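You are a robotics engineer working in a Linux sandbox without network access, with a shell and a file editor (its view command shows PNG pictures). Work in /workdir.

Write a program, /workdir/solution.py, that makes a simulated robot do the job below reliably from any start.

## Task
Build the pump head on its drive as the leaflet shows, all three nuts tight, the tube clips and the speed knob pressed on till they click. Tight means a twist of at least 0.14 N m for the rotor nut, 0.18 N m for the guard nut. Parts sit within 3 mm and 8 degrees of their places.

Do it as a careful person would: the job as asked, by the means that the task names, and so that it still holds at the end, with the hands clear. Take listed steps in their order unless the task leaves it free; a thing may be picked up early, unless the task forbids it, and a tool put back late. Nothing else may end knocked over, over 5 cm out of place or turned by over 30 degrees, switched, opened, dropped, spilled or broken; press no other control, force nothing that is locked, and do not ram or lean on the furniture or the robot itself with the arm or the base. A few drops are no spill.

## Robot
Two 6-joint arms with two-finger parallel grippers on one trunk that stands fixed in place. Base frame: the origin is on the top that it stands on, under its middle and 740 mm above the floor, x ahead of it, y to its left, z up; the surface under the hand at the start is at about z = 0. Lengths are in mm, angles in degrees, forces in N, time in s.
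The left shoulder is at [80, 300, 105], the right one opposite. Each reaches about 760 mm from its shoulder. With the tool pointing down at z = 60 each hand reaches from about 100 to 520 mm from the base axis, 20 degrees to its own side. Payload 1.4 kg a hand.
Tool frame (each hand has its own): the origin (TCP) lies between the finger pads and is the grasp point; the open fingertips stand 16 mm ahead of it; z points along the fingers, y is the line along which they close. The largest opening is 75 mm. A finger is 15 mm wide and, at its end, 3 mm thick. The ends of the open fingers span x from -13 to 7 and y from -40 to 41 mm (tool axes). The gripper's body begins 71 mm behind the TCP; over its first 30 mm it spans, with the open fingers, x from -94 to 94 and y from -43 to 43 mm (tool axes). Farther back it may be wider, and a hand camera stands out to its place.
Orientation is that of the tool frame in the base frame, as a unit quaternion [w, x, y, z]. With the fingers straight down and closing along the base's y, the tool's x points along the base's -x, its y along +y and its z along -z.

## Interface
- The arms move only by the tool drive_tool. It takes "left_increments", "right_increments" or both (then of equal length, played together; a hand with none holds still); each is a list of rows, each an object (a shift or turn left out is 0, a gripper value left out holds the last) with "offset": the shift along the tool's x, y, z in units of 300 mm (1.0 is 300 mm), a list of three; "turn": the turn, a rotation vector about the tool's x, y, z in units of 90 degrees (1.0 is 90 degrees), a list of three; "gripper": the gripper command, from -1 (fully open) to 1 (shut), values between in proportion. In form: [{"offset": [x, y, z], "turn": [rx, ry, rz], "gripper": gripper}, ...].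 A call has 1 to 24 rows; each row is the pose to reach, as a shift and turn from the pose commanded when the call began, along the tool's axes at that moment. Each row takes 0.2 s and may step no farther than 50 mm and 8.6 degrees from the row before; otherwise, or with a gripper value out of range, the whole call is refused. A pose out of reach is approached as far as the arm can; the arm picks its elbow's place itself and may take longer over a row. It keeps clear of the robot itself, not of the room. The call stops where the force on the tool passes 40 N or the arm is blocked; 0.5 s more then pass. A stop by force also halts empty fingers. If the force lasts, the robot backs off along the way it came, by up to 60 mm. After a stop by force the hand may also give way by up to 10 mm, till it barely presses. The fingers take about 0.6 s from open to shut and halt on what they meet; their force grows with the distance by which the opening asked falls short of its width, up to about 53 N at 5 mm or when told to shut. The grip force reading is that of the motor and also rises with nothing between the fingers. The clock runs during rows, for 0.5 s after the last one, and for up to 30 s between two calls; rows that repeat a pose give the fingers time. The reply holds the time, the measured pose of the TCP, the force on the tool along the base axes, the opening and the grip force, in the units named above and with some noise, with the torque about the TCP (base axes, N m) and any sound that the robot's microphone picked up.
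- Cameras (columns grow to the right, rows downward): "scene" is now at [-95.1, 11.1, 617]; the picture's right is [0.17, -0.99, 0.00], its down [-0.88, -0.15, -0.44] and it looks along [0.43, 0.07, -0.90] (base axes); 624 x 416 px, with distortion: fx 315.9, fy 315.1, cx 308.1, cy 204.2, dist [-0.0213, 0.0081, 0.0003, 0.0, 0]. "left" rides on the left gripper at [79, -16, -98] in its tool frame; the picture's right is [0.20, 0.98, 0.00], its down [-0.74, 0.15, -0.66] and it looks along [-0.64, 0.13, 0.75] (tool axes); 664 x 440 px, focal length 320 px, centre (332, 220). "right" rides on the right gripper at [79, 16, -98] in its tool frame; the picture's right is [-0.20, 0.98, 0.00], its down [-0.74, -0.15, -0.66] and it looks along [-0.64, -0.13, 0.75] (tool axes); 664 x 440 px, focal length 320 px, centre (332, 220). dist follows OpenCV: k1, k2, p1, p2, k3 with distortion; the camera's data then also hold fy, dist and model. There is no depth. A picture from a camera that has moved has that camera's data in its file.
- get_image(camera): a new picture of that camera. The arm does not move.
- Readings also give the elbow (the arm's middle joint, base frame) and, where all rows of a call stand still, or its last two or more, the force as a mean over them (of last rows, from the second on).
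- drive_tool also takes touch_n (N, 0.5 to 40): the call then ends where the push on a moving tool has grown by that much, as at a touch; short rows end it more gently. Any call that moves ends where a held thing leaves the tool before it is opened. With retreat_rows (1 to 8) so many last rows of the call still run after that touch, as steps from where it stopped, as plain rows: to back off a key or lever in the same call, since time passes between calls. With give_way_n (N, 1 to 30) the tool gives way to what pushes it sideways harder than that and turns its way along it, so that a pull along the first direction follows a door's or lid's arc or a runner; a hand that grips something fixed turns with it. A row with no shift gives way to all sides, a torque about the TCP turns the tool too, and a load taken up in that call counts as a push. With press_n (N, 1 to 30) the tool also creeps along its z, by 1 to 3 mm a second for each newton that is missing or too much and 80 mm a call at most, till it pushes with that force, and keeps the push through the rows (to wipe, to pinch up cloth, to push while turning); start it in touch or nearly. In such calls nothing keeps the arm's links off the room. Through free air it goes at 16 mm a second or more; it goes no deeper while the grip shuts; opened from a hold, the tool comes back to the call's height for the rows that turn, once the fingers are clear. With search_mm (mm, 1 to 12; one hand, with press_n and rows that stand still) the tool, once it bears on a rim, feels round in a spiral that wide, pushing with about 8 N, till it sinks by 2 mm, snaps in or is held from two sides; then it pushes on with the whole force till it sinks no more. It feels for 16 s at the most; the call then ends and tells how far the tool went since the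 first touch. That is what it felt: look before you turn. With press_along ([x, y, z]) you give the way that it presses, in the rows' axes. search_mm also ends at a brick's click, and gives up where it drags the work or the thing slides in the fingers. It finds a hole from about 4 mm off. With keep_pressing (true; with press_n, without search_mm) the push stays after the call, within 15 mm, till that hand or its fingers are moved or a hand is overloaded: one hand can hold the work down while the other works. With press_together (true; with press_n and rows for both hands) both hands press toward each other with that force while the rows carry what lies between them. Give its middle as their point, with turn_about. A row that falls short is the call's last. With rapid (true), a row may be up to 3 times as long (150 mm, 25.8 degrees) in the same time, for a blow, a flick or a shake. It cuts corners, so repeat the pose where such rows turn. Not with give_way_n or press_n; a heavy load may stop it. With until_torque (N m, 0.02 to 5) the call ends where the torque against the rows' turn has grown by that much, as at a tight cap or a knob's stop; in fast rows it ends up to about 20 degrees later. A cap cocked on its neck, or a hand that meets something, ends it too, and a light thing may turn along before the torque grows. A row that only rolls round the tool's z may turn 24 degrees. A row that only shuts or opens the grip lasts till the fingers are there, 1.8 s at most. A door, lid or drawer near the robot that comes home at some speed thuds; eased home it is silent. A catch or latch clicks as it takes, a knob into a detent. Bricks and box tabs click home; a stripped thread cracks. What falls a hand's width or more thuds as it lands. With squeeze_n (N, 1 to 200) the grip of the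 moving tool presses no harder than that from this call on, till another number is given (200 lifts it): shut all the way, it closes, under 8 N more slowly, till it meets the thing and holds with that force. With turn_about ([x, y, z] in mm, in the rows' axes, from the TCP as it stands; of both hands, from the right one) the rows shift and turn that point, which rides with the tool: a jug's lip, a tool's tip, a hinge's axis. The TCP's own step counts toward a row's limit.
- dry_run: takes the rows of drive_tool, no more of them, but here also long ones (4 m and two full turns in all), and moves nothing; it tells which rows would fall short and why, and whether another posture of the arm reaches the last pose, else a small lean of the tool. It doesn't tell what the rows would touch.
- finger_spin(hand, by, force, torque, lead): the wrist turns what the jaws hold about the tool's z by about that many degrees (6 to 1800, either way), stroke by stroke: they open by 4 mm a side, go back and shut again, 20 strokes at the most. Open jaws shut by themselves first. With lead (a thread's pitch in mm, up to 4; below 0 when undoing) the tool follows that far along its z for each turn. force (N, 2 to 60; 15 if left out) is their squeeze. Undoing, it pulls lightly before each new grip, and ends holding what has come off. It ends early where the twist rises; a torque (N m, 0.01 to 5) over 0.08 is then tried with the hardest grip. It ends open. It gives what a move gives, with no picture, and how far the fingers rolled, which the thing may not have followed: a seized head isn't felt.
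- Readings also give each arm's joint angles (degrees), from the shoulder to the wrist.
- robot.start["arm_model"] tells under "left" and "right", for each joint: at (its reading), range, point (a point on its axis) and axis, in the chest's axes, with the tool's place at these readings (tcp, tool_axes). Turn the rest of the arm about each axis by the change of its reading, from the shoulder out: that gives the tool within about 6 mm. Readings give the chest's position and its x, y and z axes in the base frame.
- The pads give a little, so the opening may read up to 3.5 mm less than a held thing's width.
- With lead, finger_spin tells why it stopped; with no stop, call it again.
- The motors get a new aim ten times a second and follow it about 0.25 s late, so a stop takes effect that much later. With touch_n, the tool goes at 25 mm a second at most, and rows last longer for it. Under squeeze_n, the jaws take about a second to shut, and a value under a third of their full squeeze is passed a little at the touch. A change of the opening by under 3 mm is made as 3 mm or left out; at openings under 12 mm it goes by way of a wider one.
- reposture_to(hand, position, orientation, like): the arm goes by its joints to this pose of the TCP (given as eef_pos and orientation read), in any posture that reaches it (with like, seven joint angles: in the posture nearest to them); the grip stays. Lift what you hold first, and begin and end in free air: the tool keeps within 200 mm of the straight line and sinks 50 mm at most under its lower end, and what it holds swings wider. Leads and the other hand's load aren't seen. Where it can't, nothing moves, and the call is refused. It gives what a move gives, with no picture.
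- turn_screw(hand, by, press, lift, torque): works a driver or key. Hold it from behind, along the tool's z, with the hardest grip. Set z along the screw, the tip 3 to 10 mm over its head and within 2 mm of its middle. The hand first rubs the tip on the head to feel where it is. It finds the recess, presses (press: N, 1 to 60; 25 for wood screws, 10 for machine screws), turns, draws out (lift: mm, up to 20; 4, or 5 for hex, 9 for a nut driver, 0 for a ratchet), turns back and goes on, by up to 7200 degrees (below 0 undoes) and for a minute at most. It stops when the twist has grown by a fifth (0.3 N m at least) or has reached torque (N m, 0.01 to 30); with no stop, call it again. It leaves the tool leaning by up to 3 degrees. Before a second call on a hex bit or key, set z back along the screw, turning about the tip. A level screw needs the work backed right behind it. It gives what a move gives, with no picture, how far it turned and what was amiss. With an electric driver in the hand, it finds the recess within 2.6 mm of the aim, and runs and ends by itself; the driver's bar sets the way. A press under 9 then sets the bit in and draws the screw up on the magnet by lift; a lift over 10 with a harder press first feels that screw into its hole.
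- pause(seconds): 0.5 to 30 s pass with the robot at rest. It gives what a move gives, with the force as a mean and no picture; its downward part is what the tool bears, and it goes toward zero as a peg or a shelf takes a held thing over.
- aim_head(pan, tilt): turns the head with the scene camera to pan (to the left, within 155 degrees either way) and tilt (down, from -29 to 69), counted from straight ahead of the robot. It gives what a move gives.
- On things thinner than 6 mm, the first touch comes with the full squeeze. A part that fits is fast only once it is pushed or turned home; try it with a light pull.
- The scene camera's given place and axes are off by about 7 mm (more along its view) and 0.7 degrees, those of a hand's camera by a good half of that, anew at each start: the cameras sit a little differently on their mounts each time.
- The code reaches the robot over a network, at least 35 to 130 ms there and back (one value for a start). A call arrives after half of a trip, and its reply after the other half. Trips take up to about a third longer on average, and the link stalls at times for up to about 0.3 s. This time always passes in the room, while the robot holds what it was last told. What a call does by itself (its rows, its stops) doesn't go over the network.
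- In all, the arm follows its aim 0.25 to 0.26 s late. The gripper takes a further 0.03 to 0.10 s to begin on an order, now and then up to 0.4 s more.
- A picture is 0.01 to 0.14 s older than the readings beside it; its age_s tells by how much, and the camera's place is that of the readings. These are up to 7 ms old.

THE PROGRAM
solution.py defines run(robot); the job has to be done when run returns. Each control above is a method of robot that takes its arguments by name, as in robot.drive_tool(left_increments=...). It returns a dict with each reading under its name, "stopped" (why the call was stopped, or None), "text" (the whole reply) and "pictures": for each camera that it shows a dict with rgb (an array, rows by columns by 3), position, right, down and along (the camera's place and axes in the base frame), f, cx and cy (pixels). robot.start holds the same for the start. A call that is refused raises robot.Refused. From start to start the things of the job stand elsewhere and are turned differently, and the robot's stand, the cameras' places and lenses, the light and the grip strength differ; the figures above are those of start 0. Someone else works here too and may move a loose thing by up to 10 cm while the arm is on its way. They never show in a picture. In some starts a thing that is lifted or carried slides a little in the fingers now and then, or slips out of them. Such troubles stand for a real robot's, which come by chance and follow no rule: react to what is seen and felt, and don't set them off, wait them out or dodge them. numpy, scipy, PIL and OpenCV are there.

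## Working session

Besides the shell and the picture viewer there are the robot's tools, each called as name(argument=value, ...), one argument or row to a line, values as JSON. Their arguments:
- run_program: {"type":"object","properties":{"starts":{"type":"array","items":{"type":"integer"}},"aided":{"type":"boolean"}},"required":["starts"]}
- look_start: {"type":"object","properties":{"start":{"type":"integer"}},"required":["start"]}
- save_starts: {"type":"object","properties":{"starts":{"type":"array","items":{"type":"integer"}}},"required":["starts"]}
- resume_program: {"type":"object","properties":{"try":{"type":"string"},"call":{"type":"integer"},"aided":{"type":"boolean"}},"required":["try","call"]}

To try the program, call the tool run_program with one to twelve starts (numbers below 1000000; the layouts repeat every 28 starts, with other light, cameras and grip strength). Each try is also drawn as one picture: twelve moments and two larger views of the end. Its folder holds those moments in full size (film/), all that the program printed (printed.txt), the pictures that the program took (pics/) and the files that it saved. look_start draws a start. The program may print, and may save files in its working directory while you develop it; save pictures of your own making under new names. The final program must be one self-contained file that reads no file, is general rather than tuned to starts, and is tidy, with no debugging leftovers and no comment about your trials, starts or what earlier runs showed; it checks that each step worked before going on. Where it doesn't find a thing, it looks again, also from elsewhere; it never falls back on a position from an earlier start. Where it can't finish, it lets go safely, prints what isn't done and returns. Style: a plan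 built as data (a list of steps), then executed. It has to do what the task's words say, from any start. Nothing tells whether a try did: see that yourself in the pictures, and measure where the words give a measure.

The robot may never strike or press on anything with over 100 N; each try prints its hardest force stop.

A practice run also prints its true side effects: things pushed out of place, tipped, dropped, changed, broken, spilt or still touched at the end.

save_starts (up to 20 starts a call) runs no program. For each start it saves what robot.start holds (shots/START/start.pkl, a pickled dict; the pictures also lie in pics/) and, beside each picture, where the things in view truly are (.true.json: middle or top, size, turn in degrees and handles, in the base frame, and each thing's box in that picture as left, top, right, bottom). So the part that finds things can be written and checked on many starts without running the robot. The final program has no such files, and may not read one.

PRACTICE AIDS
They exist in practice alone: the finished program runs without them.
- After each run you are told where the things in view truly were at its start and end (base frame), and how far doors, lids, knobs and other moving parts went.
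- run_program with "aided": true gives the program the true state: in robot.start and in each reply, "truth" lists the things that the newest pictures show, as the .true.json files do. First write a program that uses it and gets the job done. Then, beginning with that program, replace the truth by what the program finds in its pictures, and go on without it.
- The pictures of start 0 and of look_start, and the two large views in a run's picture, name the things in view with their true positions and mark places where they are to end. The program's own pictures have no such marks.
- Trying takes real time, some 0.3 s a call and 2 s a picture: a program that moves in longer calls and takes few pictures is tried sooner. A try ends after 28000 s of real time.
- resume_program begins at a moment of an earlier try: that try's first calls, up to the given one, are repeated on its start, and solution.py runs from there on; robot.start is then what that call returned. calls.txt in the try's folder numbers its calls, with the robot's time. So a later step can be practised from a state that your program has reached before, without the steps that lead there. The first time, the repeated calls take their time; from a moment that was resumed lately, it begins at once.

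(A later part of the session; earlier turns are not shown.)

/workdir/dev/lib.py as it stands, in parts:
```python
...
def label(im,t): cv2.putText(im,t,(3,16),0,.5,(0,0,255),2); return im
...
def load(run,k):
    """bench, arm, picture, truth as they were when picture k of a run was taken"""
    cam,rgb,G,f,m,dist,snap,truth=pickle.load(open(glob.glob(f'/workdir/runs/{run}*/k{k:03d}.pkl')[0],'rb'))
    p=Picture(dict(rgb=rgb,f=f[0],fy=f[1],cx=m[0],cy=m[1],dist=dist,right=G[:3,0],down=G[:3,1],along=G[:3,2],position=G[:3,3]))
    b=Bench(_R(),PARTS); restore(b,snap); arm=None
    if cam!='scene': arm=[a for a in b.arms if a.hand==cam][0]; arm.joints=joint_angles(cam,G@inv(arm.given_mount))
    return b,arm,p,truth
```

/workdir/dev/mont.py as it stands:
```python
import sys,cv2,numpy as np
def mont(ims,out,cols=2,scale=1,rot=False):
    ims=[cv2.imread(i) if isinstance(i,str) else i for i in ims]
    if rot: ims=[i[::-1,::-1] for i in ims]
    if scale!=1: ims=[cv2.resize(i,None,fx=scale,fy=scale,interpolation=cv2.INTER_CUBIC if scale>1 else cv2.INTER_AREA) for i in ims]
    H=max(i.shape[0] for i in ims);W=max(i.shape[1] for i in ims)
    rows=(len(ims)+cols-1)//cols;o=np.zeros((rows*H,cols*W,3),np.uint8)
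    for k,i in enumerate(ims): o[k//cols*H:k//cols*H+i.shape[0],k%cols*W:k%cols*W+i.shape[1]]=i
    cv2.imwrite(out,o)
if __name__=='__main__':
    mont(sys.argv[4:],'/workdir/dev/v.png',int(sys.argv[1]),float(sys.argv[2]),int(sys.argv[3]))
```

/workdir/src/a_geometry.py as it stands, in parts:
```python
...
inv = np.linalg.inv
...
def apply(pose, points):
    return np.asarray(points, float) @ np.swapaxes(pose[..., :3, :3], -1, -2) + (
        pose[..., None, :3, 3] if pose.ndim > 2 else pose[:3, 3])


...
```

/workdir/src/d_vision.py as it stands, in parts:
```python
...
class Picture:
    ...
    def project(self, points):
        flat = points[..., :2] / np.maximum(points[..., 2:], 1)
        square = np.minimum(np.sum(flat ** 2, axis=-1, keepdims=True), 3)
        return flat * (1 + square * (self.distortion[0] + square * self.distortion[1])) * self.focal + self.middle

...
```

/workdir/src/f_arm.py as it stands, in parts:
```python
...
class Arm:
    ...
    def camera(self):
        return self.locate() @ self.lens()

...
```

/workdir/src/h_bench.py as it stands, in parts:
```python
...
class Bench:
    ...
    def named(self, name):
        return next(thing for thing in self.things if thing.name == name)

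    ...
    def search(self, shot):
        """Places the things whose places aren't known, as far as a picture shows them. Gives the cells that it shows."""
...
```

View /workdir/dev/v.png

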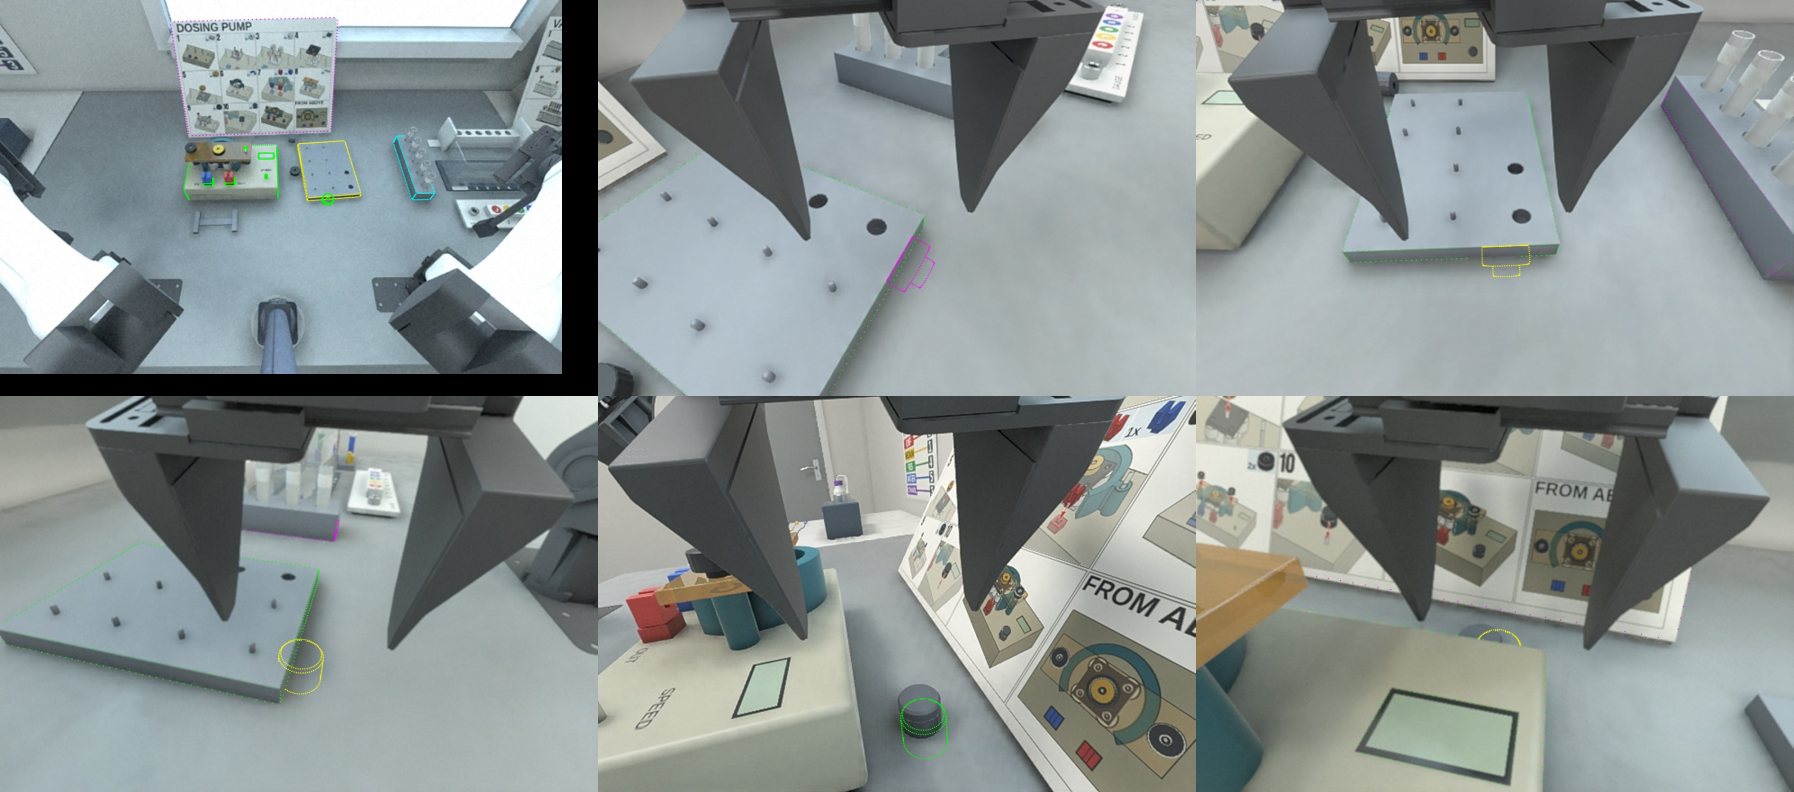

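```bash
cd /workdir && f=runs/016_start189/notes.txt; grep -v "see . \(drive\|leaflet\|board\|rack\) True" $f | cut -c1-170 | sed -n 1,30p; for s in 176 175 180 181 186 173; do echo == $s; grep -B7 "SETBACK" runs/016_start$s/notes.txt | grep -v "see . \(leaflet\|board\|rack\) True\|search knob\|identify knob\|knob is\|knob was" | cut -c1-220 | head -26; done
```

```text
[7 t11 p3]    search drive:388,143 leaflet:575,86 board:385,-172 rack:379,-352 rotor:175,325 roller 1:299,-292 roller 2:346,-86 roller 3:373,-163 roller 4:481,-247 plate:
[19 t32 p7]    see l leaflet False
[36 t57 p12]    search rotor:173,322 roller 1:287,-300 roller 2:335,-93 roller 3:373,-176 roller 4:470,-265 plate:268,457 rotor nut:245,-22 track:489,403 blue clip:MISSIN
[39 t63 p13]    identify rotor True [('rotor', 0.63, 1.0, 0)] None [166.6 324.   16.9] tilt 1.0
[39 t63 p13] cost 96.0
[39 t63 p13] leg left (13.5, (0, 0, 20), -30, 19) -20 9.0 0 [369.73 117.88  55.  ]
[45 t73 p14]    see l rotor True 0.74 0.76 [ 0.1  1.  -0.3 -0.3  0.1  0.1]
[48 t78 p14] closed in [ 0.47  0.13  0.34  0.14  0.14 -0.02] [1.5, 1.5, -0.3]
[51 t81 p15]    see l rotor True 0.68 0.79 [-0.4  0.8 -0.3 -0.1 -0.5 13.6]
[51 t81 p15] SETBACK the rotor can't reach its seat with this grasp
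[58 t91 p15] set down [ 0.58 -0.41  0.39  0.23  0.18  0.21] [0.0, 0.1, 2.0]
[66 t104 p16]    identify rotor True [('rotor', 0.69, 1.0, 0)] None [168.5 325.1  18.4] tilt 1.0
[66 t104 p16] cost 99.0
[66 t104 p16] leg left (13.5, (0, 0, 20), -30, 19) 20 9.0 0 [368.97 117.59  55.  ]
[74 t120 p17]    see l rotor True 0.7 0.91 [-1.6 -1.1 -0.8 -0.3 -0.2 -0.4]
[76 t122 p17] closed in [-0.1  -0.09  0.46  0.16  0.36  0.23] [0.8, -0.5, -0.3]
[79 t125 p18]    see l rotor True 0.61 0.88 [ -0.1  -0.1   0.4  -1.1  -0.3 -16.8]
[79 t125 p18] SETBACK the rotor can't reach its seat with this grasp
[86 t135 p18] set down [-0.07 -0.45 -0.61  0.01  0.17  0.1 ] [1.0, -0.1, 2.0]
[94 t148 p19]    identify rotor True [('rotor', 0.7, 1.0, 0)] None [170.6 325.2  17. ] tilt 1.0
[94 t148 p19] cost 87.0
[94 t148 p19] leg left (13.5, (0, 0, 20), -25, 16.5) -20 9.0 0 [368.68 117.27  55.  ]
[102 t166 p20]    see l rotor True 0.7 0.76 [-0.   2.8 -0.8  0.1 -0.   0.1]
[105 t170 p20] closed in [-0.35 -1.02  0.83  0.17  0.14  0.04] [-0.5, 0.1, -0.3]
[108 t173 p21]    see l rotor True 0.74 0.76 [-0.4 -0.2  1.2 -0.6 -1.2 14.5]
[108 t173 p21] SETBACK the rotor can't reach its seat with this grasp
[115 t182 p21] set down [0.65 0.59 0.08 0.19 0.15 0.09] [-0.7, 0.8, 1.9]
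[122 t190 p22]    search roller 1:288,-302 roller 2:337,-95 roller 3:374,-177 roller 4:471,-262 plate:267,456 rotor nut:246,-23 track:488,403 blue clip:MISSING red clip:2
[151 t229 p31]    search roller 1:289,-303 roller 2:337,-95 roller 3:375,-177 roller 4:475,-261 plate:266,455 rotor nut:246,-23 track:488,402 blue clip:MISSING red clip:2
[155 t239 p32]    identify rotor True [('rotor', 0.68, 1.0, 0)] None [169.8 325.3  17.1] tilt 2.0
== 176
[242 t348 p58]    twice roller 2 [0.62 0.61 0.62 0.61 0.62]
[242 t348 p58]    moved [ 0.1 -0.  -0.   0.   0.   0. ]
[242 t348 p58] miss [-0.1   0.05 -0.28  0.13  0.02 -0.11]
[243 t350 p58] down 0 [-1.94  0.25 -7.14  0.26 -0.08 -0.18] [0.7, 1.9, 0.7]
[246 t356 p58] sink 3.8 [-1.07 -0.24 15.4   1.1  -0.41 -0.07] [-0.8, 1.4, 2.6]
[248 t360 p58] sink -0.9 [-1.39  0.27 14.03  0.82 -0.67  0.31] [-1.2, 0.1, 2.3]
[250 t363 p58] sink -1.3 [-1.05 -0.16 13.57  0.76 -0.67  0.15] [-1.6, -1.7, 0.8]
[250 t363 p58] SETBACK a move is out of the arm's reach
--
[291 t425 p65]    see r drive True 0.73 0.9 [ 0.  -0.1 -0.   0.  -0.  -0. ]
[291 t425 p65]    see r rotor False
[291 t425 p65]    twice roller 2 [0.16 0.35 0.25 0.37 0.25]
[291 t425 p65]    moved [-0.8 -0.1  4.6  0.7 -1.6  0. ]
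[291 t425 p65] miss [ 9.61  1.56 15.52  1.89 -4.56 -1.1 ]
[297 t433 p67]    see l drive False
[297 t433 p67]    see l rotor False
[297 t433 p67] SETBACK the drive has moved
[303 t442 p67] REPLY drive_tool {'stopped': 'stopped in row 7 (left hand): the force on the tool passed its limit at 40 N (the readings are from after the stop); the commanded pose is now the measured one', 'stopped in r
[303 t442 p67] SETBACK the arm met something on its way
--
[1227 t1840 p256]    see r drive True 0.79 0.2 [-0.4 -0.6  0.7  0.   0.1  0.1]
[1230 t1843 p257]    see r drive True 0.76 0.5 [-1.1 -0.8  0.9  0.1 -0.1  0.2]
[1233 t1847 p258]    see r drive True 0.56 0.38 [ 0.4  1.5  0.6  0.4 -0.1 -0.1]
--
--
--
== 175
[584 t868 p126] closed in [ 0.14  0.41  0.61  0.1  -0.38  0.14] [-0.6, -1.1, -1.0]
[587 t872 p127]    see r red clip True 0.68 0.75 [-0.  -1.  -0.2 -0.6  0.2  0.5]
[594 t884 p129]    see r drive True 0.62 0.58 [ 0.2  0.1 -0.2  0.1  0.  -0.1]
[594 t884 p129]    see l drive True 0.66 0.4 [-0.4  0.7 -0.   0.1  0.  -0. ]
[594 t884 p129]    twice red clip [0.64 0.61 0.6  0.6  0.61]
[594 t884 p129]    moved [-0.1 -0.6 -0.1  0.  -0.1 -0. ]
[600 t893 p131]    see r drive False
[600 t893 p131] SETBACK the drive has moved
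== 180
[36 t49 p12]    search rotor:179,249 roller 1:439,-386 roller 2:260,-410 roller 3:270,-180 roller 4:226,-165 plate:96,10 rotor nut:369,-380 track:546,291 blue clip:360,-136 red clip:109,-112 guard:214,-18 guard nut 1:245
[40 t59 p13]    identify rotor True [('rotor', 0.63, 1.0, 0)] None [179.3 251.8  17. ] tilt 1.0
[40 t59 p13] cost 33.0
[40 t59 p13] leg left (50, (0, 0, np.float64(4.682323793166384)), 15, 1.5) 0 7 0 [374.62  50.67  55.  ]
[47 t70 p13] SETBACK the robot's own body is in the arm's way
[51 t73 p14]    identify rotor True [('rotor', 0.7, 1.0, 0)] None [177.3 252.8  17. ] tilt 2.0
[51 t73 p14] cost 59.0
[51 t73 p14] leg right (13.5, (0, 0, 20), 50, 16.5) 0 7 0 [375.43  50.22  55.  ]
[60 t87 p15]    see r rotor True 0.67 1.0 [-1.8 -5.2 -1.   1.7  0.2 -0.3]
[62 t89 p16]    see r rotor True 0.61 1.0 [-0.4  0.1  0.2  0.3 -0.  -0. ]
[65 t92 p16] closed in [-6.04 -3.13  1.11  0.62 -1.68 -0.31] [-0.2, -0.6, 2.0]
[65 t92 p16] SETBACK the fingers came down on something near the rotor
--
[273 t370 p65]    see r roller 4 True 0.72 0.54 [ 1.1 -0.6 -0.6 -0.5 -1.2 -0. ]
[273 t370 p65] misfit roller 4 [ 0.59 -0.03  1.23]
[273 t370 p65] CHECKPOINT 9 273 cpu 39
[276 t375 p66]    identify plate True [('plate', 0.9, 1.0, 0)] None [98.2  9.6  3.6] tilt 0.0
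[276 t375 p66]    identify guard None [('guard', 0.77, 0.34, 0)] None [214.7 -21.9  14. ] tilt 0.0
[276 t375 p66] cost 30.0
[276 t375 p66] leg left (50, (0, 0, np.float64(3.282323793166385)), 15, 0) 0 7 0 [375.86  48.96  82.15]
[283 t388 p66] SETBACK the robot's own body is in the arm's way
== 181
[483 t704 p107] cost 100.0
[483 t704 p107] leg right (30, (0, 0, 15), -140, 9) 0 7 20 [103.55 -83.1    9.75]
[490 t722 p108]    see r blue clip True 0.81 1.0 [ 2.8  1.7 -0.7 -0.1 -0.5  0.5]
[492 t724 p108] closed in [ 0.54  0.38 -0.11  0.34  0.22  0.08] [-3.1, 0.0, 4.3]
[495 t728 p109]    see r blue clip True 0.79 0.72 [ 3.9  1.4  0.2 -0.3  0.2  0.3]
[499 t737 p109] REPLY drive_tool {'right hand out of reach, approached as far as the arm can': "row 2 (row 2: the arm would meet the robot's body; short by 8.0 mm and 1.0 degrees)"}
[499 t737 p109] SETBACK the arm fell short of a pose
== 186
[259 t350 p66]    identify plate True [('plate', 0.85, 1.0, 0)] None [177.8 356.5   3.7] tilt 3.0
[259 t350 p66] cost 105.0
[259 t350 p66] leg left (50, (0, 0, np.float64(6.25)), -30, 1.5) 20 9.0 0 [111.  117.   -0.3]
[265 t357 p67]    see l plate True 0.85 1.0 [ 1.   0.8  1.5 -0.7 -0.4 -0.1]
[266 t358 p67] closed in [ 1.04 -0.72 -0.18 -0.06 -0.12  0.53] [0.5, 0.2, 2.7]
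[269 t361 p68]    see l plate True 0.85 0.82 [-10.3  -0.7   1.7  -0.2   0.1   0. ]
[274 t376 p68] REPLY drive_tool {'left hand out of reach, approached as far as the arm can': "row 5 (row 5: the arm would meet the robot's body; short by 4.0 mm and 1.0 degrees)"}
[274 t376 p68] SETBACK the arm fell short of a pose
== 173
[508 t738 p105] closed in [ 0.13 -0.63  0.17 -0.01 -0.06 -0.08] [0.4, 0.1, -0.9]
[511 t741 p106]    see r red clip True 0.66 0.74 [ 0.1 -0.1  0.   0.1 -0.2  0.3]
[515 t748 p106] set down [ 0.17 -0.62 -0.29  0.06 -0.19  0.15] [0.0, -0.3, 3.3]
[520 t752 p107]    identify red clip True [('red clip', 0.69, 1.0, 0)] True [ 110.7 -100.     8. ] tilt 90.0
[520 t752 p107] cost 47.0
[520 t752 p107] leg right (20, (0, 0, 20), 60, 4) 0 7 0 [314.19 -17.42  56.3 ]
[525 t762 p107] SETBACK the robot's own body is in the arm's way
[529 t767 p108]    identify red clip True [('red clip', 0.76, 1.0, 0)] True [111.7 -99.9   7.7] tilt 90.0
[529 t767 p108] cost 55.0
[529 t767 p108] leg right (20, (0, 0, 20), 70, 4) 0 7 0 [314.16 -17.42  56.3 ]
[533 t773 p108] SETBACK the robot's own body is in the arm's way
--
[861 t1268 p175]    identify guard nut 2 True [('guard nut 2', 0.64, 1.0, 1), ('knob', 0.5, 1.0, 1)] True [ 396.  -359.    13.3] tilt 90.0
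[861 t1268 p175] cost 64.0
[861 t1268 p175] leg right (26.6, (0, 0, 10), -65, 8) 0 7 0 [375.86 -56.85  99.99]
[871 t1283 p176] closed in [ 0.51  0.41 -0.12 -0.17  0.07  0.23] [0.8, 0.7, -0.9]
[874 t1286 p177]    see r guard nut 2 True 0.76 0.66 [-1.8 -0.2 -0.9 -0.1 -0.  -0. ]
[876 t1291 p177] REPLY drive_tool {'stopped': 'stopped in row 17 (right hand): the held thing left the tool; the commanded pose is now the measured one', 'stopped in row 17 (right hand)': 'the held thing left the tool; t
[876 t1291 p177] SETBACK the guard nut 2 has slipped out of the fingers
```

```bash
cd /workdir && f=runs/016_start176/notes.txt; awk '/p5[0-9]\]|p6[0-9]\]|p70\]/' $f | grep -v "see . \(leaflet\|board\|rack\) True" | cut -c1-150 | sed -n 8,80p; A=runs/016_start176; B=runs/016_start175; python dev/mont.py 3 0.45 0 $A/o058.jpg $A/o064.jpg $A/o065.jpg $A/o066.jpg $A/o067.jpg $B/o130.jpg
```

```text
[221 t319 p52]    see r drive True 0.72 0.73 [ 0.1  0.3  0.5  0.   0.1 -0.1]
[221 t319 p52]    see r rotor True 0.65 0.69 [ 0.7 -0.2 -0.2 -0.  -0.1 -0.2]
[221 t319 p52]    see l drive True 0.64 0.66 [-0.5  0.1  0.2  0.   0.   0. ]
[221 t319 p52]    see l rotor True 0.55 0.68 [ 0.2 -0.4 -0.2 -0.  -0.  -0. ]
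[221 t319 p52]    twice roller 2 [0.51 0.45 0.49 0.45 0.32]
[221 t319 p52]    moved [-0. -0. -0. -0.  0. -0.]
[221 t319 p52] miss [ 0.01 -0.91 -3.69 -0.43  0.26  0.27]
[225 t323 p54]    see r drive True 0.74 0.72 [-0.3  0.  -0.  -0.   0.   0. ]
[225 t323 p54]    see r rotor True 0.65 0.71 [ 0.7 -0.1 -0.2 -0.  -0.1 -0.1]
[225 t323 p54]    see l drive True 0.63 0.67 [-0.4  0.2  0.2  0.   0.   0. ]
[225 t323 p54]    see l rotor True 0.53 0.69 [ 0.4 -0.7 -0.3 -0.  -0.  -0. ]
[225 t323 p54]    twice roller 2 [0.54 0.52 0.53 0.53 0.31]
[225 t323 p54]    moved [-0. -0. -0. -0.  0. -0.]
[225 t323 p54] miss [ 0.05 -0.19 -0.27 -0.26 -0.06  0.13]
[226 t325 p54] down 0 [ 0.26 -1.41 -0.88  0.37 -0.21 -0.03] [-0.2, 0.9, 2.4]
[227 t328 p54] down 2 [ 0.3   0.77 -0.62  0.99 -0.51 -0.26] [-0.6, 1.8, 1.8]
[228 t331 p54] down 4 [ 0.23  0.74 -0.72  1.3  -0.51 -0.38] [-0.3, -1.3, -0.6]
[236 t339 p56]    see r drive True 0.76 0.69 [ 0.   0.4  0.1  0.   0.  -0.1]
[236 t339 p56]    see r rotor True 0.71 0.73 [ 0.5 -0.2 -0.2 -0.  -0.1 -0. ]
[236 t339 p56]    see l drive True 0.6 0.71 [-1.2  1.1  0.2  0.2  0.1  0.1]
[236 t339 p56]    see l rotor True 0.51 0.7 [ 0.2 -0.4 -0.4 -0.1  0.  -0. ]
[236 t339 p56]    twice roller 2 [0.49 0.48 0.24 0.49 0.34]
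[236 t339 p56]    moved [-0.  0. -0.  0.  0.  0.]
[242 t348 p58]    see r drive True 0.74 0.73 [ 0.1  0.   0.2 -0.   0.  -0. ]
[242 t348 p58]    see r rotor True 0.67 0.71 [ 0.5 -0.2 -0.1  0.  -0.1 -0.1]
[242 t348 p58]    see l drive True 0.64 0.69 [-0.5  0.1  0.2 -0.   0.   0.1]
[242 t348 p58]    see l rotor True 0.52 0.68 [ 0.5 -1.1 -0.5 -0.1  0.  -0. ]
[242 t348 p58]    twice roller 2 [0.62 0.61 0.62 0.61 0.62]
[242 t348 p58]    moved [ 0.1 -0.  -0.   0.   0.   0. ]
[242 t348 p58] miss [-0.1   0.05 -0.28  0.13  0.02 -0.11]
[243 t350 p58] down 0 [-1.94  0.25 -7.14  0.26 -0.08 -0.18] [0.7, 1.9, 0.7]
[246 t356 p58] sink 3.8 [-1.07 -0.24 15.4   1.1  -0.41 -0.07] [-0.8, 1.4, 2.6]
[248 t360 p58] sink -0.9 [-1.39  0.27 14.03  0.82 -0.67  0.31] [-1.2, 0.1, 2.3]
[250 t363 p58] sink -1.3 [-1.05 -0.16 13.57  0.76 -0.67  0.15] [-1.6, -1.7, 0.8]
[250 t363 p58] SETBACK a move is out of the arm's reach
[257 t375 p58] set down [-0.71 -0.86  1.39  0.31 -0.13  0.35] [-1.1, 0.4, 0.7]
[262 t380 p59]    identify roller 2 True [('roller 2', 0.8, 1.0, 0)] True [ 355.6 -294.     8.8] tilt 1.0
[262 t380 p59] cost 44.0
[262 t380 p59] leg left (22, (0, 0, 10), 50, 4) 0 7 0 [363.59 158.15  62.79]
[271 t396 p60]    see l roller 2 True 0.7 0.89 [-0.2 -1.2  0.2  0.6 -1.1 -0. ]
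[272 t398 p60] closed in [ 2.36 -1.12  0.97  0.24  0.48 -0.07] [0.6, -0.1, -0.2]
[275 t401 p61]    see l roller 2 True 0.82 0.7 [-5.3 -0.5  0.1  0.2  0.3  0. ]
[285 t417 p63]    see l drive True 0.63 0.67 [-0.6 -1.5 -1.8 -0.3  0.2  0. ]
[285 t417 p63]    see l rotor False
[285 t417 p63]    see r drive True 0.74 0.91 [-0.9 -1.4 -0.2  0.  -0.   0.2]
[285 t417 p63]    see r rotor False
[285 t417 p63]    twice roller 2 [0.61 0.6  0.59 0.61 0.58]
[285 t417 p63]    moved [ 0.5  0.   0.4  0.  -0.1  0. ]
[291 t425 p65]    see l drive True 0.64 0.65 [-2.  -2.2 -4.2 -0.9  0.6  0.3]
[291 t425 p65]    see l rotor False
[291 t425 p65]    see r drive True 0.73 0.9 [ 0.  -0.1 -0.   0.  -0.  -0. ]
[291 t425 p65]    see r rotor False
[291 t425 p65]    twice roller 2 [0.16 0.35 0.25 0.37 0.25]
[291 t425 p65]    moved [-0.8 -0.1  4.6  0.7 -1.6  0. ]
[291 t425 p65] miss [ 9.61  1.56 15.52  1.89 -4.56 -1.1 ]
[297 t433 p67]    see l drive False
[297 t433 p67]    see l rotor False
[297 t433 p67] SETBACK the drive has moved
[303 t442 p67] REPLY drive_tool {'stopped': 'stopped in row 7 (left hand): the force on the tool passed its limit at 40 N (the readings are from after
[303 t442 p67] SETBACK the arm met something on its way
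[310 t453 p67] set down [-5.14  1.12  1.21 -0.   -0.96  0.03] [1.3, -2.0, 1.9]
[317 t464 p68]    see h drive True 0.62 0.96 [-0.4  0.4  0.3  0.   0.  -0. ]
[317 t464 p68]    search roller 3:248,-99 plate:249,353 rotor nut:187,-22 track:410,328 blue clip:274,-43 red clip:189,-78 guard:220,110 guard nut 1:1
[320 t471 p69]    see l drive True 0.74 0.93 [ 0.7  1.4  1.   0.4 -0.2 -0.2]
[323 t474 p70]    see l drive True 0.8 0.87 [-1.   0.2 -0.3 -0.   0.1  0.2]
```

View /workdir/dev/v.png

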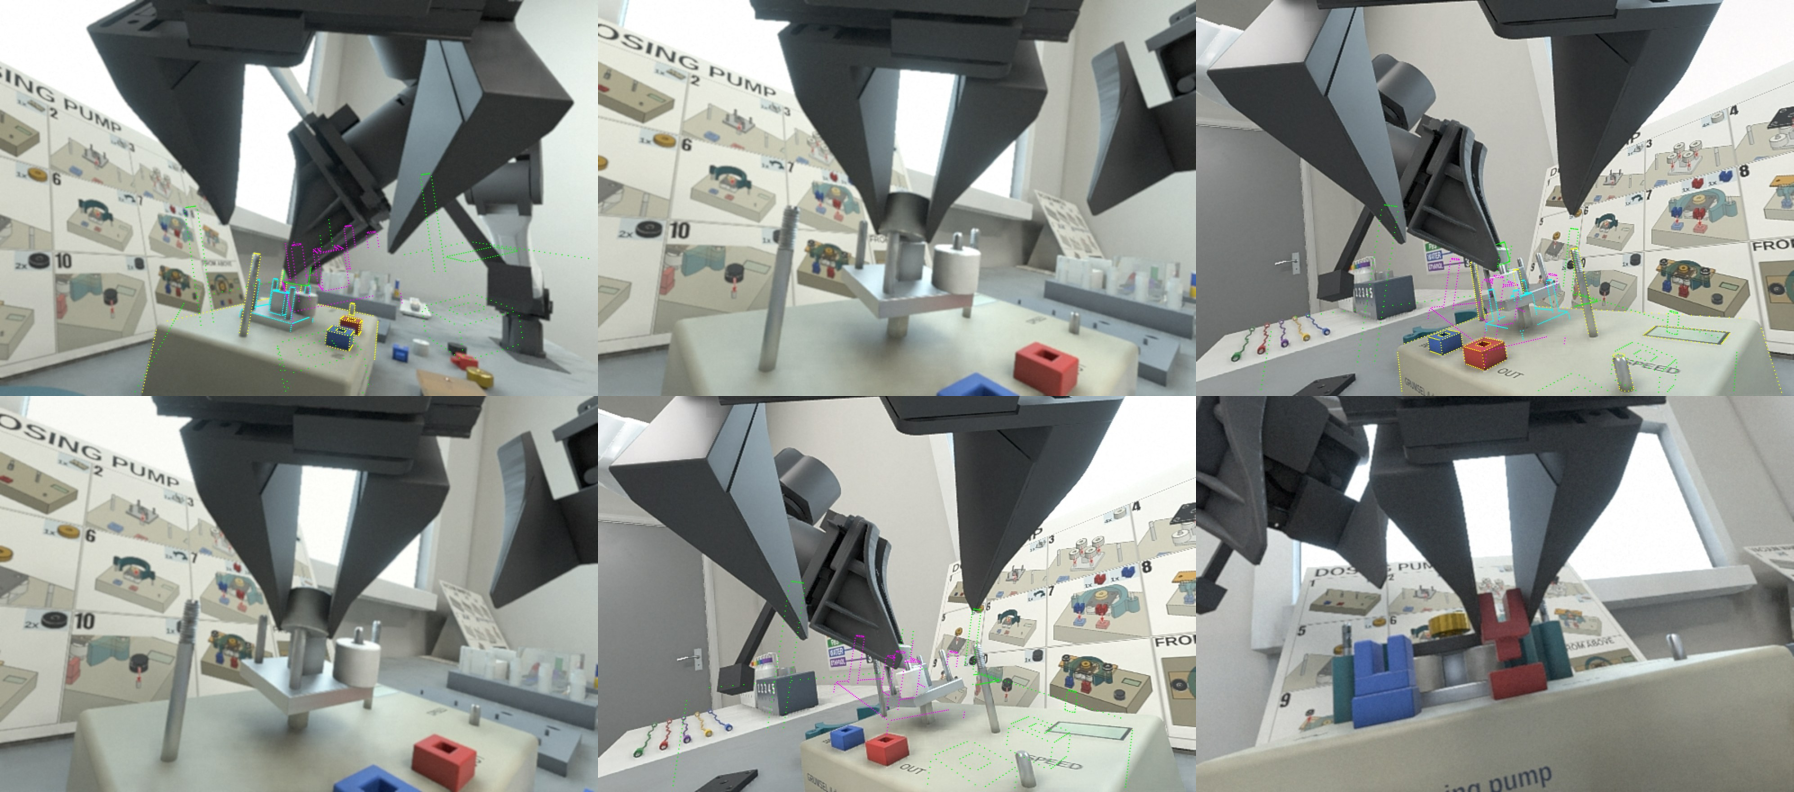

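```bash
cd /workdir && grep -B4 "SETBACK" runs/016_start179/notes.txt | grep -v "see . \(leaflet\|board\|rack\|drive\) True" | cut -c1-170; python - <<'E'
import re,glob,collections
H=collections.Counter()
for f in sorted(glob.glob('/workdir/runs/016*/notes.txt')):
    L=open(f).read().split('\n'); out=[]
    for i,l in enumerate(L):
        m=re.search(r"'heard': (.*?)[,}]",l)
        if m: H[m.group(1)[:60]]+=1
        if 'creep' in l and 'creep' not in L[i+1]:
            j=i
            while 'creep' in L[j-1]: j-=1
            h=next((x.split()[-1] for x in L[i:i+5] if 'height' in x),'?')
            out.append('['+' '.join(x.split()[-1] for x in L[max(j,i-5):i+1])+f'] n{i-j+1} h{h}')
    print(f[-13:-10],' | '.join(out))
print(H)
E
```

```text
[73 t109 p19]    identify knob None [('guard nut 2', 0.82, 0.85, 1), ('knob', 0.71, 0.78, 1)] True [ 313.3 -287.7   13.6] tilt 0.0
[73 t109 p19] cost 102.0
[73 t109 p19] leg right (22, (0, 0, 10), 90, 20) 0 7 0 [102.  96.  11.]
[81 t138 p20]    see r roller 1 False
[81 t138 p20] SETBACK the roller 1 has moved
--
[307 t448 p70]    identify rotor nut True [('rotor nut', 0.55, 1.0, 1)] True [107.5  92.   10.9] tilt 43.0
[307 t448 p70] cost 31.0
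[307 t448 p70] leg left (26.6, (0, 0, 10), 35, 1.5) 0 7 0 [421.35  98.77  90.  ]
[313 t455 p71]    see l rotor nut False
[313 t455 p71] SETBACK the rotor nut has moved
--
[317 t458 p72] cost 34.0
[317 t458 p72] leg left (26.6, (0, 0, 10), 30, 1.5) 0 7 0 [421.16  98.83  90.  ]
[326 t474 p73] closed in [ 0.22  0.01 -0.74  0.06 -0.07  0.43] [-0.2, 0.3, -0.3]
[329 t476 p74]    see l rotor nut False
[329 t476 p74] SETBACK the rotor nut has slipped
--
[801 t1183 p170]    see l guard nut 1 True 0.63 1.0 [-0.  -0.6 -0.3  0.6  1.3 -0.1]
[802 t1184 p170] closed in [0.4  1.31 0.37 0.   0.16 0.24] [0.0, 0.0, 1.1]
[805 t1187 p171]    see l guard nut 1 True 0.66 0.76 [ 1.4  0.1  2.1  0.2  0.7 -0. ]
[807 t1190 p171] REPLY drive_tool {'stopped': 'stopped in row 10 (left hand): the held thing left the tool; the commanded pose is now the measured one', 'stopped in row 1
[807 t1190 p171] SETBACK the guard nut 1 has slipped out of the fingers
--
[811 t1194 p172]    identify guard nut 1 True [('guard nut 1', 0.61, 0.52, 0), ('knob', 0.36, 0.87, 0)] True [349.7  45.4  13. ] tilt 66.0
[811 t1194 p172] cost inf
[811 t1194 p172] SETBACK no grasp brings the guard nut 1 to its seat
168 [0.17 0.17 0.22 0.27 0.38 0.55] n9 h0.12 | [0.28 0.27 0.31 0.33 0.33 0.35] n18 h0.38 | [0.15 0.33 0.37 0.35 0.44] n5 h-0.33 | [0.32 0.3 0.37 0.36 0.34 0.42] n18 h-0.5
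171 [0.12 0.24 0.23 0.23] n4 h0.08 | [0.22 0.17 0.19 0.28 0.41 0.63] n13 h-0.16 | [0.23 0.27 0.3 0.32 0.3 0.31] n19 h? | [0.1 0.26 0.39 0.43] n4 h-0.47
173 [0.23 0.21 0.22 0.28 0.39 0.53] n10 h0.06 | [0.11 0.13 0.14 0.15 0.17 0.21] n6 h-0.93 | [0.41 0.39 0.36 0.32 0.34 0.3] n19 h? | [0.02 0.32 0.43] n3 h-0.81 | [0.11 0.19 0.21 0.23 0.26 0.29] n19 h? | [0.0 0.31 0.32 0.35 0.46] n5 h-0.14
175 [0.57] n1 h0.12 | [0.3 0.28 0.33 0.33 0.29 0.42] n16 h-0.6 | [0.15 0.16 0.16 0.16 0.18 0.21] n12 h-0.44 | [0.34 0.35 0.31 0.39 0.4 0.42] n13 h-0.61
176 [0.2 0.23 0.25 0.24 0.36 0.52] n10 h0.09 | [0.25 0.29 0.32 0.28 0.33 0.44] n19 h-0.26 | [0.22 0.2 0.25 0.24 0.27 0.26] n19 h? | [0.03 0.24 0.34 0.41 0.42] n5 h-0.87
179 [0.23 0.26 0.21 0.22 0.24 0.5] n7 h-0.18 | [0.3 0.34 0.35 0.38 0.39 0.45] n19 h-0.81 | [0.18 0.22 0.24 0.29 0.19 0.27] n19 h-0.81 | [0.21 0.37 0.35 0.33 0.39 0.44] n17 h-0.54
180 [0.18 0.36 0.52] n3 h-0.01 | [0.05 0.12 0.1] n3 h-0.5 | [0.31 0.35 0.36 0.39 0.41 0.45] n15 h-0.62 | [-0.02 0.09 0.08 0.09 0.13 0.14] n16 h-0.7 | [0.32 0.32 0.36 0.39 0.36 0.47] n13 h-0.59
181 [0.24 0.2 0.2 0.25 0.35 0.5] n10 h-0.04 | [0.31 0.25 0.35 0.29 0.31 0.45] n14 h-0.24 | [0.15 0.15 0.16 0.16 0.19 0.2] n12 h-0.17 | [0.38 0.33 0.35 0.39 0.38 0.45] n18 h-0.62
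185 [0.22 0.18 0.22 0.19 0.38 0.54] n11 h-0.03 | [-0.02 0.11 0.12] n3 h-0.43 | [0.34 0.35 0.34 0.35 0.4 0.43] n16 h-0.63 | [0.24 0.22 0.29 0.31 0.24 0.49] n19 h-0.72
186 [0.22 0.23 0.22 0.24 0.4 0.48] n9 h-0.01 | [0.28 0.31 0.3 0.29 0.35 0.33] n19 h? | [0.1 0.23 0.43] n3 h-0.43 | [0.13 0.23 0.23 0.27 0.26 0.24] n19 h-0.6 | [0.27 0.26 0.37 0.35 0.38 0.42] n9 h-0.35
187 [0.14 0.35 0.53] n3 h0.14 | [0.29 0.33 0.33 0.37 0.34 0.42] n19 h-0.38 | [0.11 0.15 0.21 0.15 0.16 0.21] n12 h-0.4 | [0.32 0.31 0.33 0.32 0.39 0.46] n15 h-0.65
189 
Counter({"'snap'": 31})
```

```bash
cd /workdir && python - <<'E'
import re,glob,numpy as np
for f in sorted(glob.glob('/workdir/runs/016*/notes.txt')):
    L=open(f).read().split('\n'); out=[]; cur=None
    for l in L:
        if ' sweep ' in l: cur=[l.split('] ')[1][6:],[],0]; out.append(cur)
        m=re.search(r'stroke (\S+) \[(\S+), (\S+), (\S+)\]',l)
        if m: cur[1].append(float(m.group(4)))
    print(f[-13:-10],' | '.join(f"{' '.join(c[0].split()[:2])} {float(c[0].split()[2])-float(c[0].split()[3]):.0f} n{len(c[1])} {np.median(c[1]):.2f}/{max(c[1]):.2f}" for c in out))
E
grep -n "creep\|height" runs/016_start176/notes.txt | cut -d']' -f2 | sed -n '22,62p' | tr '\n' ';'
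```

```text
168 left 20 140 n15 0.05/0.08 | right 10 120 n18 0.03/0.08 | left 10 130 n14 0.04/0.08
171 left 10 200 n10 0.04/0.06 | left 10 190 n9 0.05/0.07
173 left 20 130 n16 0.04/0.07 | left 10 130 n13 0.04/0.07 | right 20 140 n14 0.04/0.06
175 left 10 180 n12 0.05/0.24 | left 0 230 n8 0.04/0.07 | right 10 140 n14 0.04/0.07
176 left 0 230 n9 0.03/0.06 | left 0 230 n8 0.05/0.06 | left 10 150 n11 0.04/0.07
179 left 10 180 n11 0.04/0.06 | left 10 200 n9 0.04/0.07 | left 20 130 n14 0.05/0.08
180 left 10 190 n10 0.04/0.07 | left 10 200 n9 0.04/0.07 | left 20 130 n14 0.04/0.07
181 right 10 210 n10 0.05/0.08 | right 0 230 n9 0.05/0.07 | right 10 130 n15 0.04/0.07
185 left 10 190 n10 0.04/0.07 | left 10 200 n10 0.04/0.07 | left 20 140 n13 0.05/0.07
186 left 10 210 n10 0.04/0.09 | left 0 230 n8 0.05/0.06 | left 20 140 n13 0.04/0.08
187 left 10 190 n11 0.05/0.07 | left 10 190 n10 0.04/0.07 | left 20 140 n13 0.05/0.10
189 
 height 4.15; height 3.51; height 2.86; height 2.25; height 1.77; height 1.22; height 0.43; height -0.15; creep 2 0.4 0.07; creep 4 1.8 0.11; creep 6 3.8 0.11; creep 8 5.7 0.14; creep 10 7.6 0.16; creep 12 9.1 0.12; creep 14 11.2 0.19; creep 16 13.1 0.18; creep 18 14.8 0.22; creep 20 16.7 0.19; creep 22 18.7 0.2; creep 24 21.0 0.26; creep 26 22.7 0.27; creep 28 24.8 0.25; creep 30 26.4 0.29; creep 32 28.1 0.32; creep 34 30.3 0.28; creep 36 32.2 0.33; creep 38 33.8 0.44; height -0.26; height 4.88; height 4.43; height 4.03; height 3.6; height 3.2; height 2.81; height 2.39; height 1.96; height 1.53; height 1.12; height 0.68; height 0.29; height -0.05;
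```

```bash
cd /workdir && f=runs/016_start179/notes.txt; awk '/p(19|2[0-2]|6[6-9]|7[0-6]|17[2-5])\]/' $f | grep -v "see . \(leaflet\|board\|rack\|drive\) True" | cut -c1-170; cd dev; python - <<'E'
from lib import *
ims=[]
for k,name in [(19,'roller 1'),(20,'roller 1'),(21,'roller 1'),(70,'rotor nut'),(71,'rotor nut'),(72,'rotor nut'),(74,'rotor nut'),(172,'guard nut 1')]:
    b,arm,p,T=load('016_start179',k+(1 if 0 else 0)); t=b.named(name); E=arm.camera().pose
    im=cv2.imread(f'/workdir/runs/016_start179/o{k:03d}.jpg'); c=apply(inv(E),t.centre); uv=p.size*2-p.project(c)*2
    r=int(55*640/c[2]); im=cv2.getRectSubPix(im,(2*r,2*r),tuple(map(float,uv))); ims.append(label(cv2.resize(im,(400,400),interpolation=cv2.INTER_CUBIC),str(k)))
cv2.imwrite('v.png',np.vstack([np.hstack(ims[i:i+4]) for i in range(0,len(ims),4)]))
E
```

```text
[73 t109 p19]    identify roller 1 True [('roller 1', 0.49, 0.87, 0)] True [ 451.6 -176.6   11.1] tilt 89.0
[73 t109 p19]    identify roller 3 True [('roller 3', 0.82, 0.95, 0)] True [ 354.2 -239.1   22.6] tilt 0.0
[73 t109 p19]    identify roller 4 True [('roller 4', 0.85, 1.0, 0)] True [ 556.4 -183.     8.6] tilt 0.0
[73 t109 p19]    identify red clip True [('red clip', 0.77, 1.0, 0)] True [440.3 -83.4   7.6] tilt 90.0
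[73 t109 p19]    identify guard nut 1 True [('guard nut 1', 0.56, 1.0, 0), ('knob', 0.4, 1.0, 0)] True [ 467.8 -238.1   13.3] tilt 90.0
[73 t109 p19]    identify knob None [('guard nut 2', 0.82, 0.85, 1), ('knob', 0.71, 0.78, 1)] True [ 313.3 -287.7   13.6] tilt 0.0
[73 t109 p19] cost 102.0
[73 t109 p19] leg right (22, (0, 0, 10), 90, 20) 0 7 0 [102.  96.  11.]
[81 t138 p20]    see r roller 1 False
[81 t138 p20] SETBACK the roller 1 has moved
[85 t142 p21]    identify roller 1 True [('roller 1', 0.72, 1.0, 0)] True [ 450.4 -189.6   22.6] tilt 0.0
[85 t142 p21] cost 31.0
[85 t142 p21] leg right (22, (0, 0, 10), 25, 1.5) 0 7 0 [404.68  79.26  63.  ]
[92 t150 p22]    see r roller 1 True 0.72 0.78 [ 0.  -1.  -0.4 -0.2 -0.7 -0. ]
[93 t152 p22] closed in [-0.09 -0.3  -0.68 -0.08  0.21  0.13] [0.7, -0.3, 0.7]
[282 t408 p66]    see l plate True 0.84 0.9 [-0.3 -0.1 -0.9 -0.1 -0.1 -0.1]
[282 t408 p66] misfit plate [ 0.1  -1.02  0.21]
[282 t408 p66] CHECKPOINT 8 282 cpu 52
[285 t411 p67]    identify rotor nut True [('rotor nut', 0.67, 1.0, 1)] True [291.1 -65.9   8. ] tilt 178.0
[285 t411 p67]    identify blue clip None [None] None [ 175.1 -111.7    9.9] tilt 0.0
[285 t411 p67] cost 97.0
[285 t411 p67] leg left (26.6, (0, 0, 10), -135, 8) 0 7 10 [104.07  97.    13.3 ]
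[291 t422 p68]    see l rotor nut True 0.61 1.0 [ 0.7  0.7 -0.1 -0.  -1.  -0.1]
[293 t424 p68] closed in [ 0.55 -0.78 -0.42  0.09 -0.04  0.2 ] [1.2, 1.1, 0.1]
[296 t427 p69]    see l rotor nut True 0.62 0.85 [-0.8 -0.1  0.8  1.1  5.5 -0. ]
[302 t440 p69] set down [-0.65 -0.42 -0.92 -0.06 -0.04  0.39] [0.1, -0.7, 0.8]
[307 t448 p70]    identify rotor nut True [('rotor nut', 0.55, 1.0, 1)] True [107.5  92.   10.9] tilt 43.0
[307 t448 p70] cost 31.0
[307 t448 p70] leg left (26.6, (0, 0, 10), 35, 1.5) 0 7 0 [421.35  98.77  90.  ]
[313 t455 p71]    see l rotor nut False
[313 t455 p71] SETBACK the rotor nut has moved
[317 t458 p72]    identify rotor nut True [('rotor nut', 0.51, 1.0, 1)] True [113.   90.   11.2] tilt 55.0
[317 t458 p72] cost 34.0
[317 t458 p72] leg left (26.6, (0, 0, 10), 30, 1.5) 0 7 0 [421.16  98.83  90.  ]
[326 t474 p73] closed in [ 0.22  0.01 -0.74  0.06 -0.07  0.43] [-0.2, 0.3, -0.3]
[329 t476 p74]    see l rotor nut False
[329 t476 p74] SETBACK the rotor nut has slipped
[335 t485 p74] set down [-0.41 -0.12 -0.32 -0.13  0.01  0.28] [0.8, -0.8, 1.2]
[340 t492 p75]    identify rotor nut True [('rotor nut', 0.48, 1.0, 0)] True [108.2  94.2  13.3] tilt 91.0
[340 t492 p75] cost 44.0
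[340 t492 p75] leg right (26.6, (0, 0, 10), 60, 1.5) 0 7 0 [421.27  98.7   90.  ]
[349 t506 p76]    see r rotor nut True 0.67 1.0 [-1.3  0.2 -0.7 -2.9 -1.  -0. ]
[350 t508 p76] closed in [-2.08 -2.03  0.81  0.11 -0.32  0.6 ] [-0.5, -0.4, 0.5]
[811 t1194 p172]    identify guard nut 1 True [('guard nut 1', 0.61, 0.52, 0), ('knob', 0.36, 0.87, 0)] True [349.7  45.4  13. ] tilt 66.0
[811 t1194 p172] cost inf
[811 t1194 p172] SETBACK no grasp brings the guard nut 1 to its seat
[817 t1234 p173]    identify guard nut 1 False [('guard nut 1', 0.63, 0.91, 0), ('knob', 0.65, 1.0, 0)] None [349.7  45.4  13. ] tilt 66.0
[820 t1236 p174]    identify guard nut 1 False [('guard nut 1', 0.59, 0.81, 0), ('knob', 0.65, 1.0, 0)] None [349.7  45.4  13. ] tilt 66.0
[823 t1241 p175]    search guard nut 1:245,-37
```

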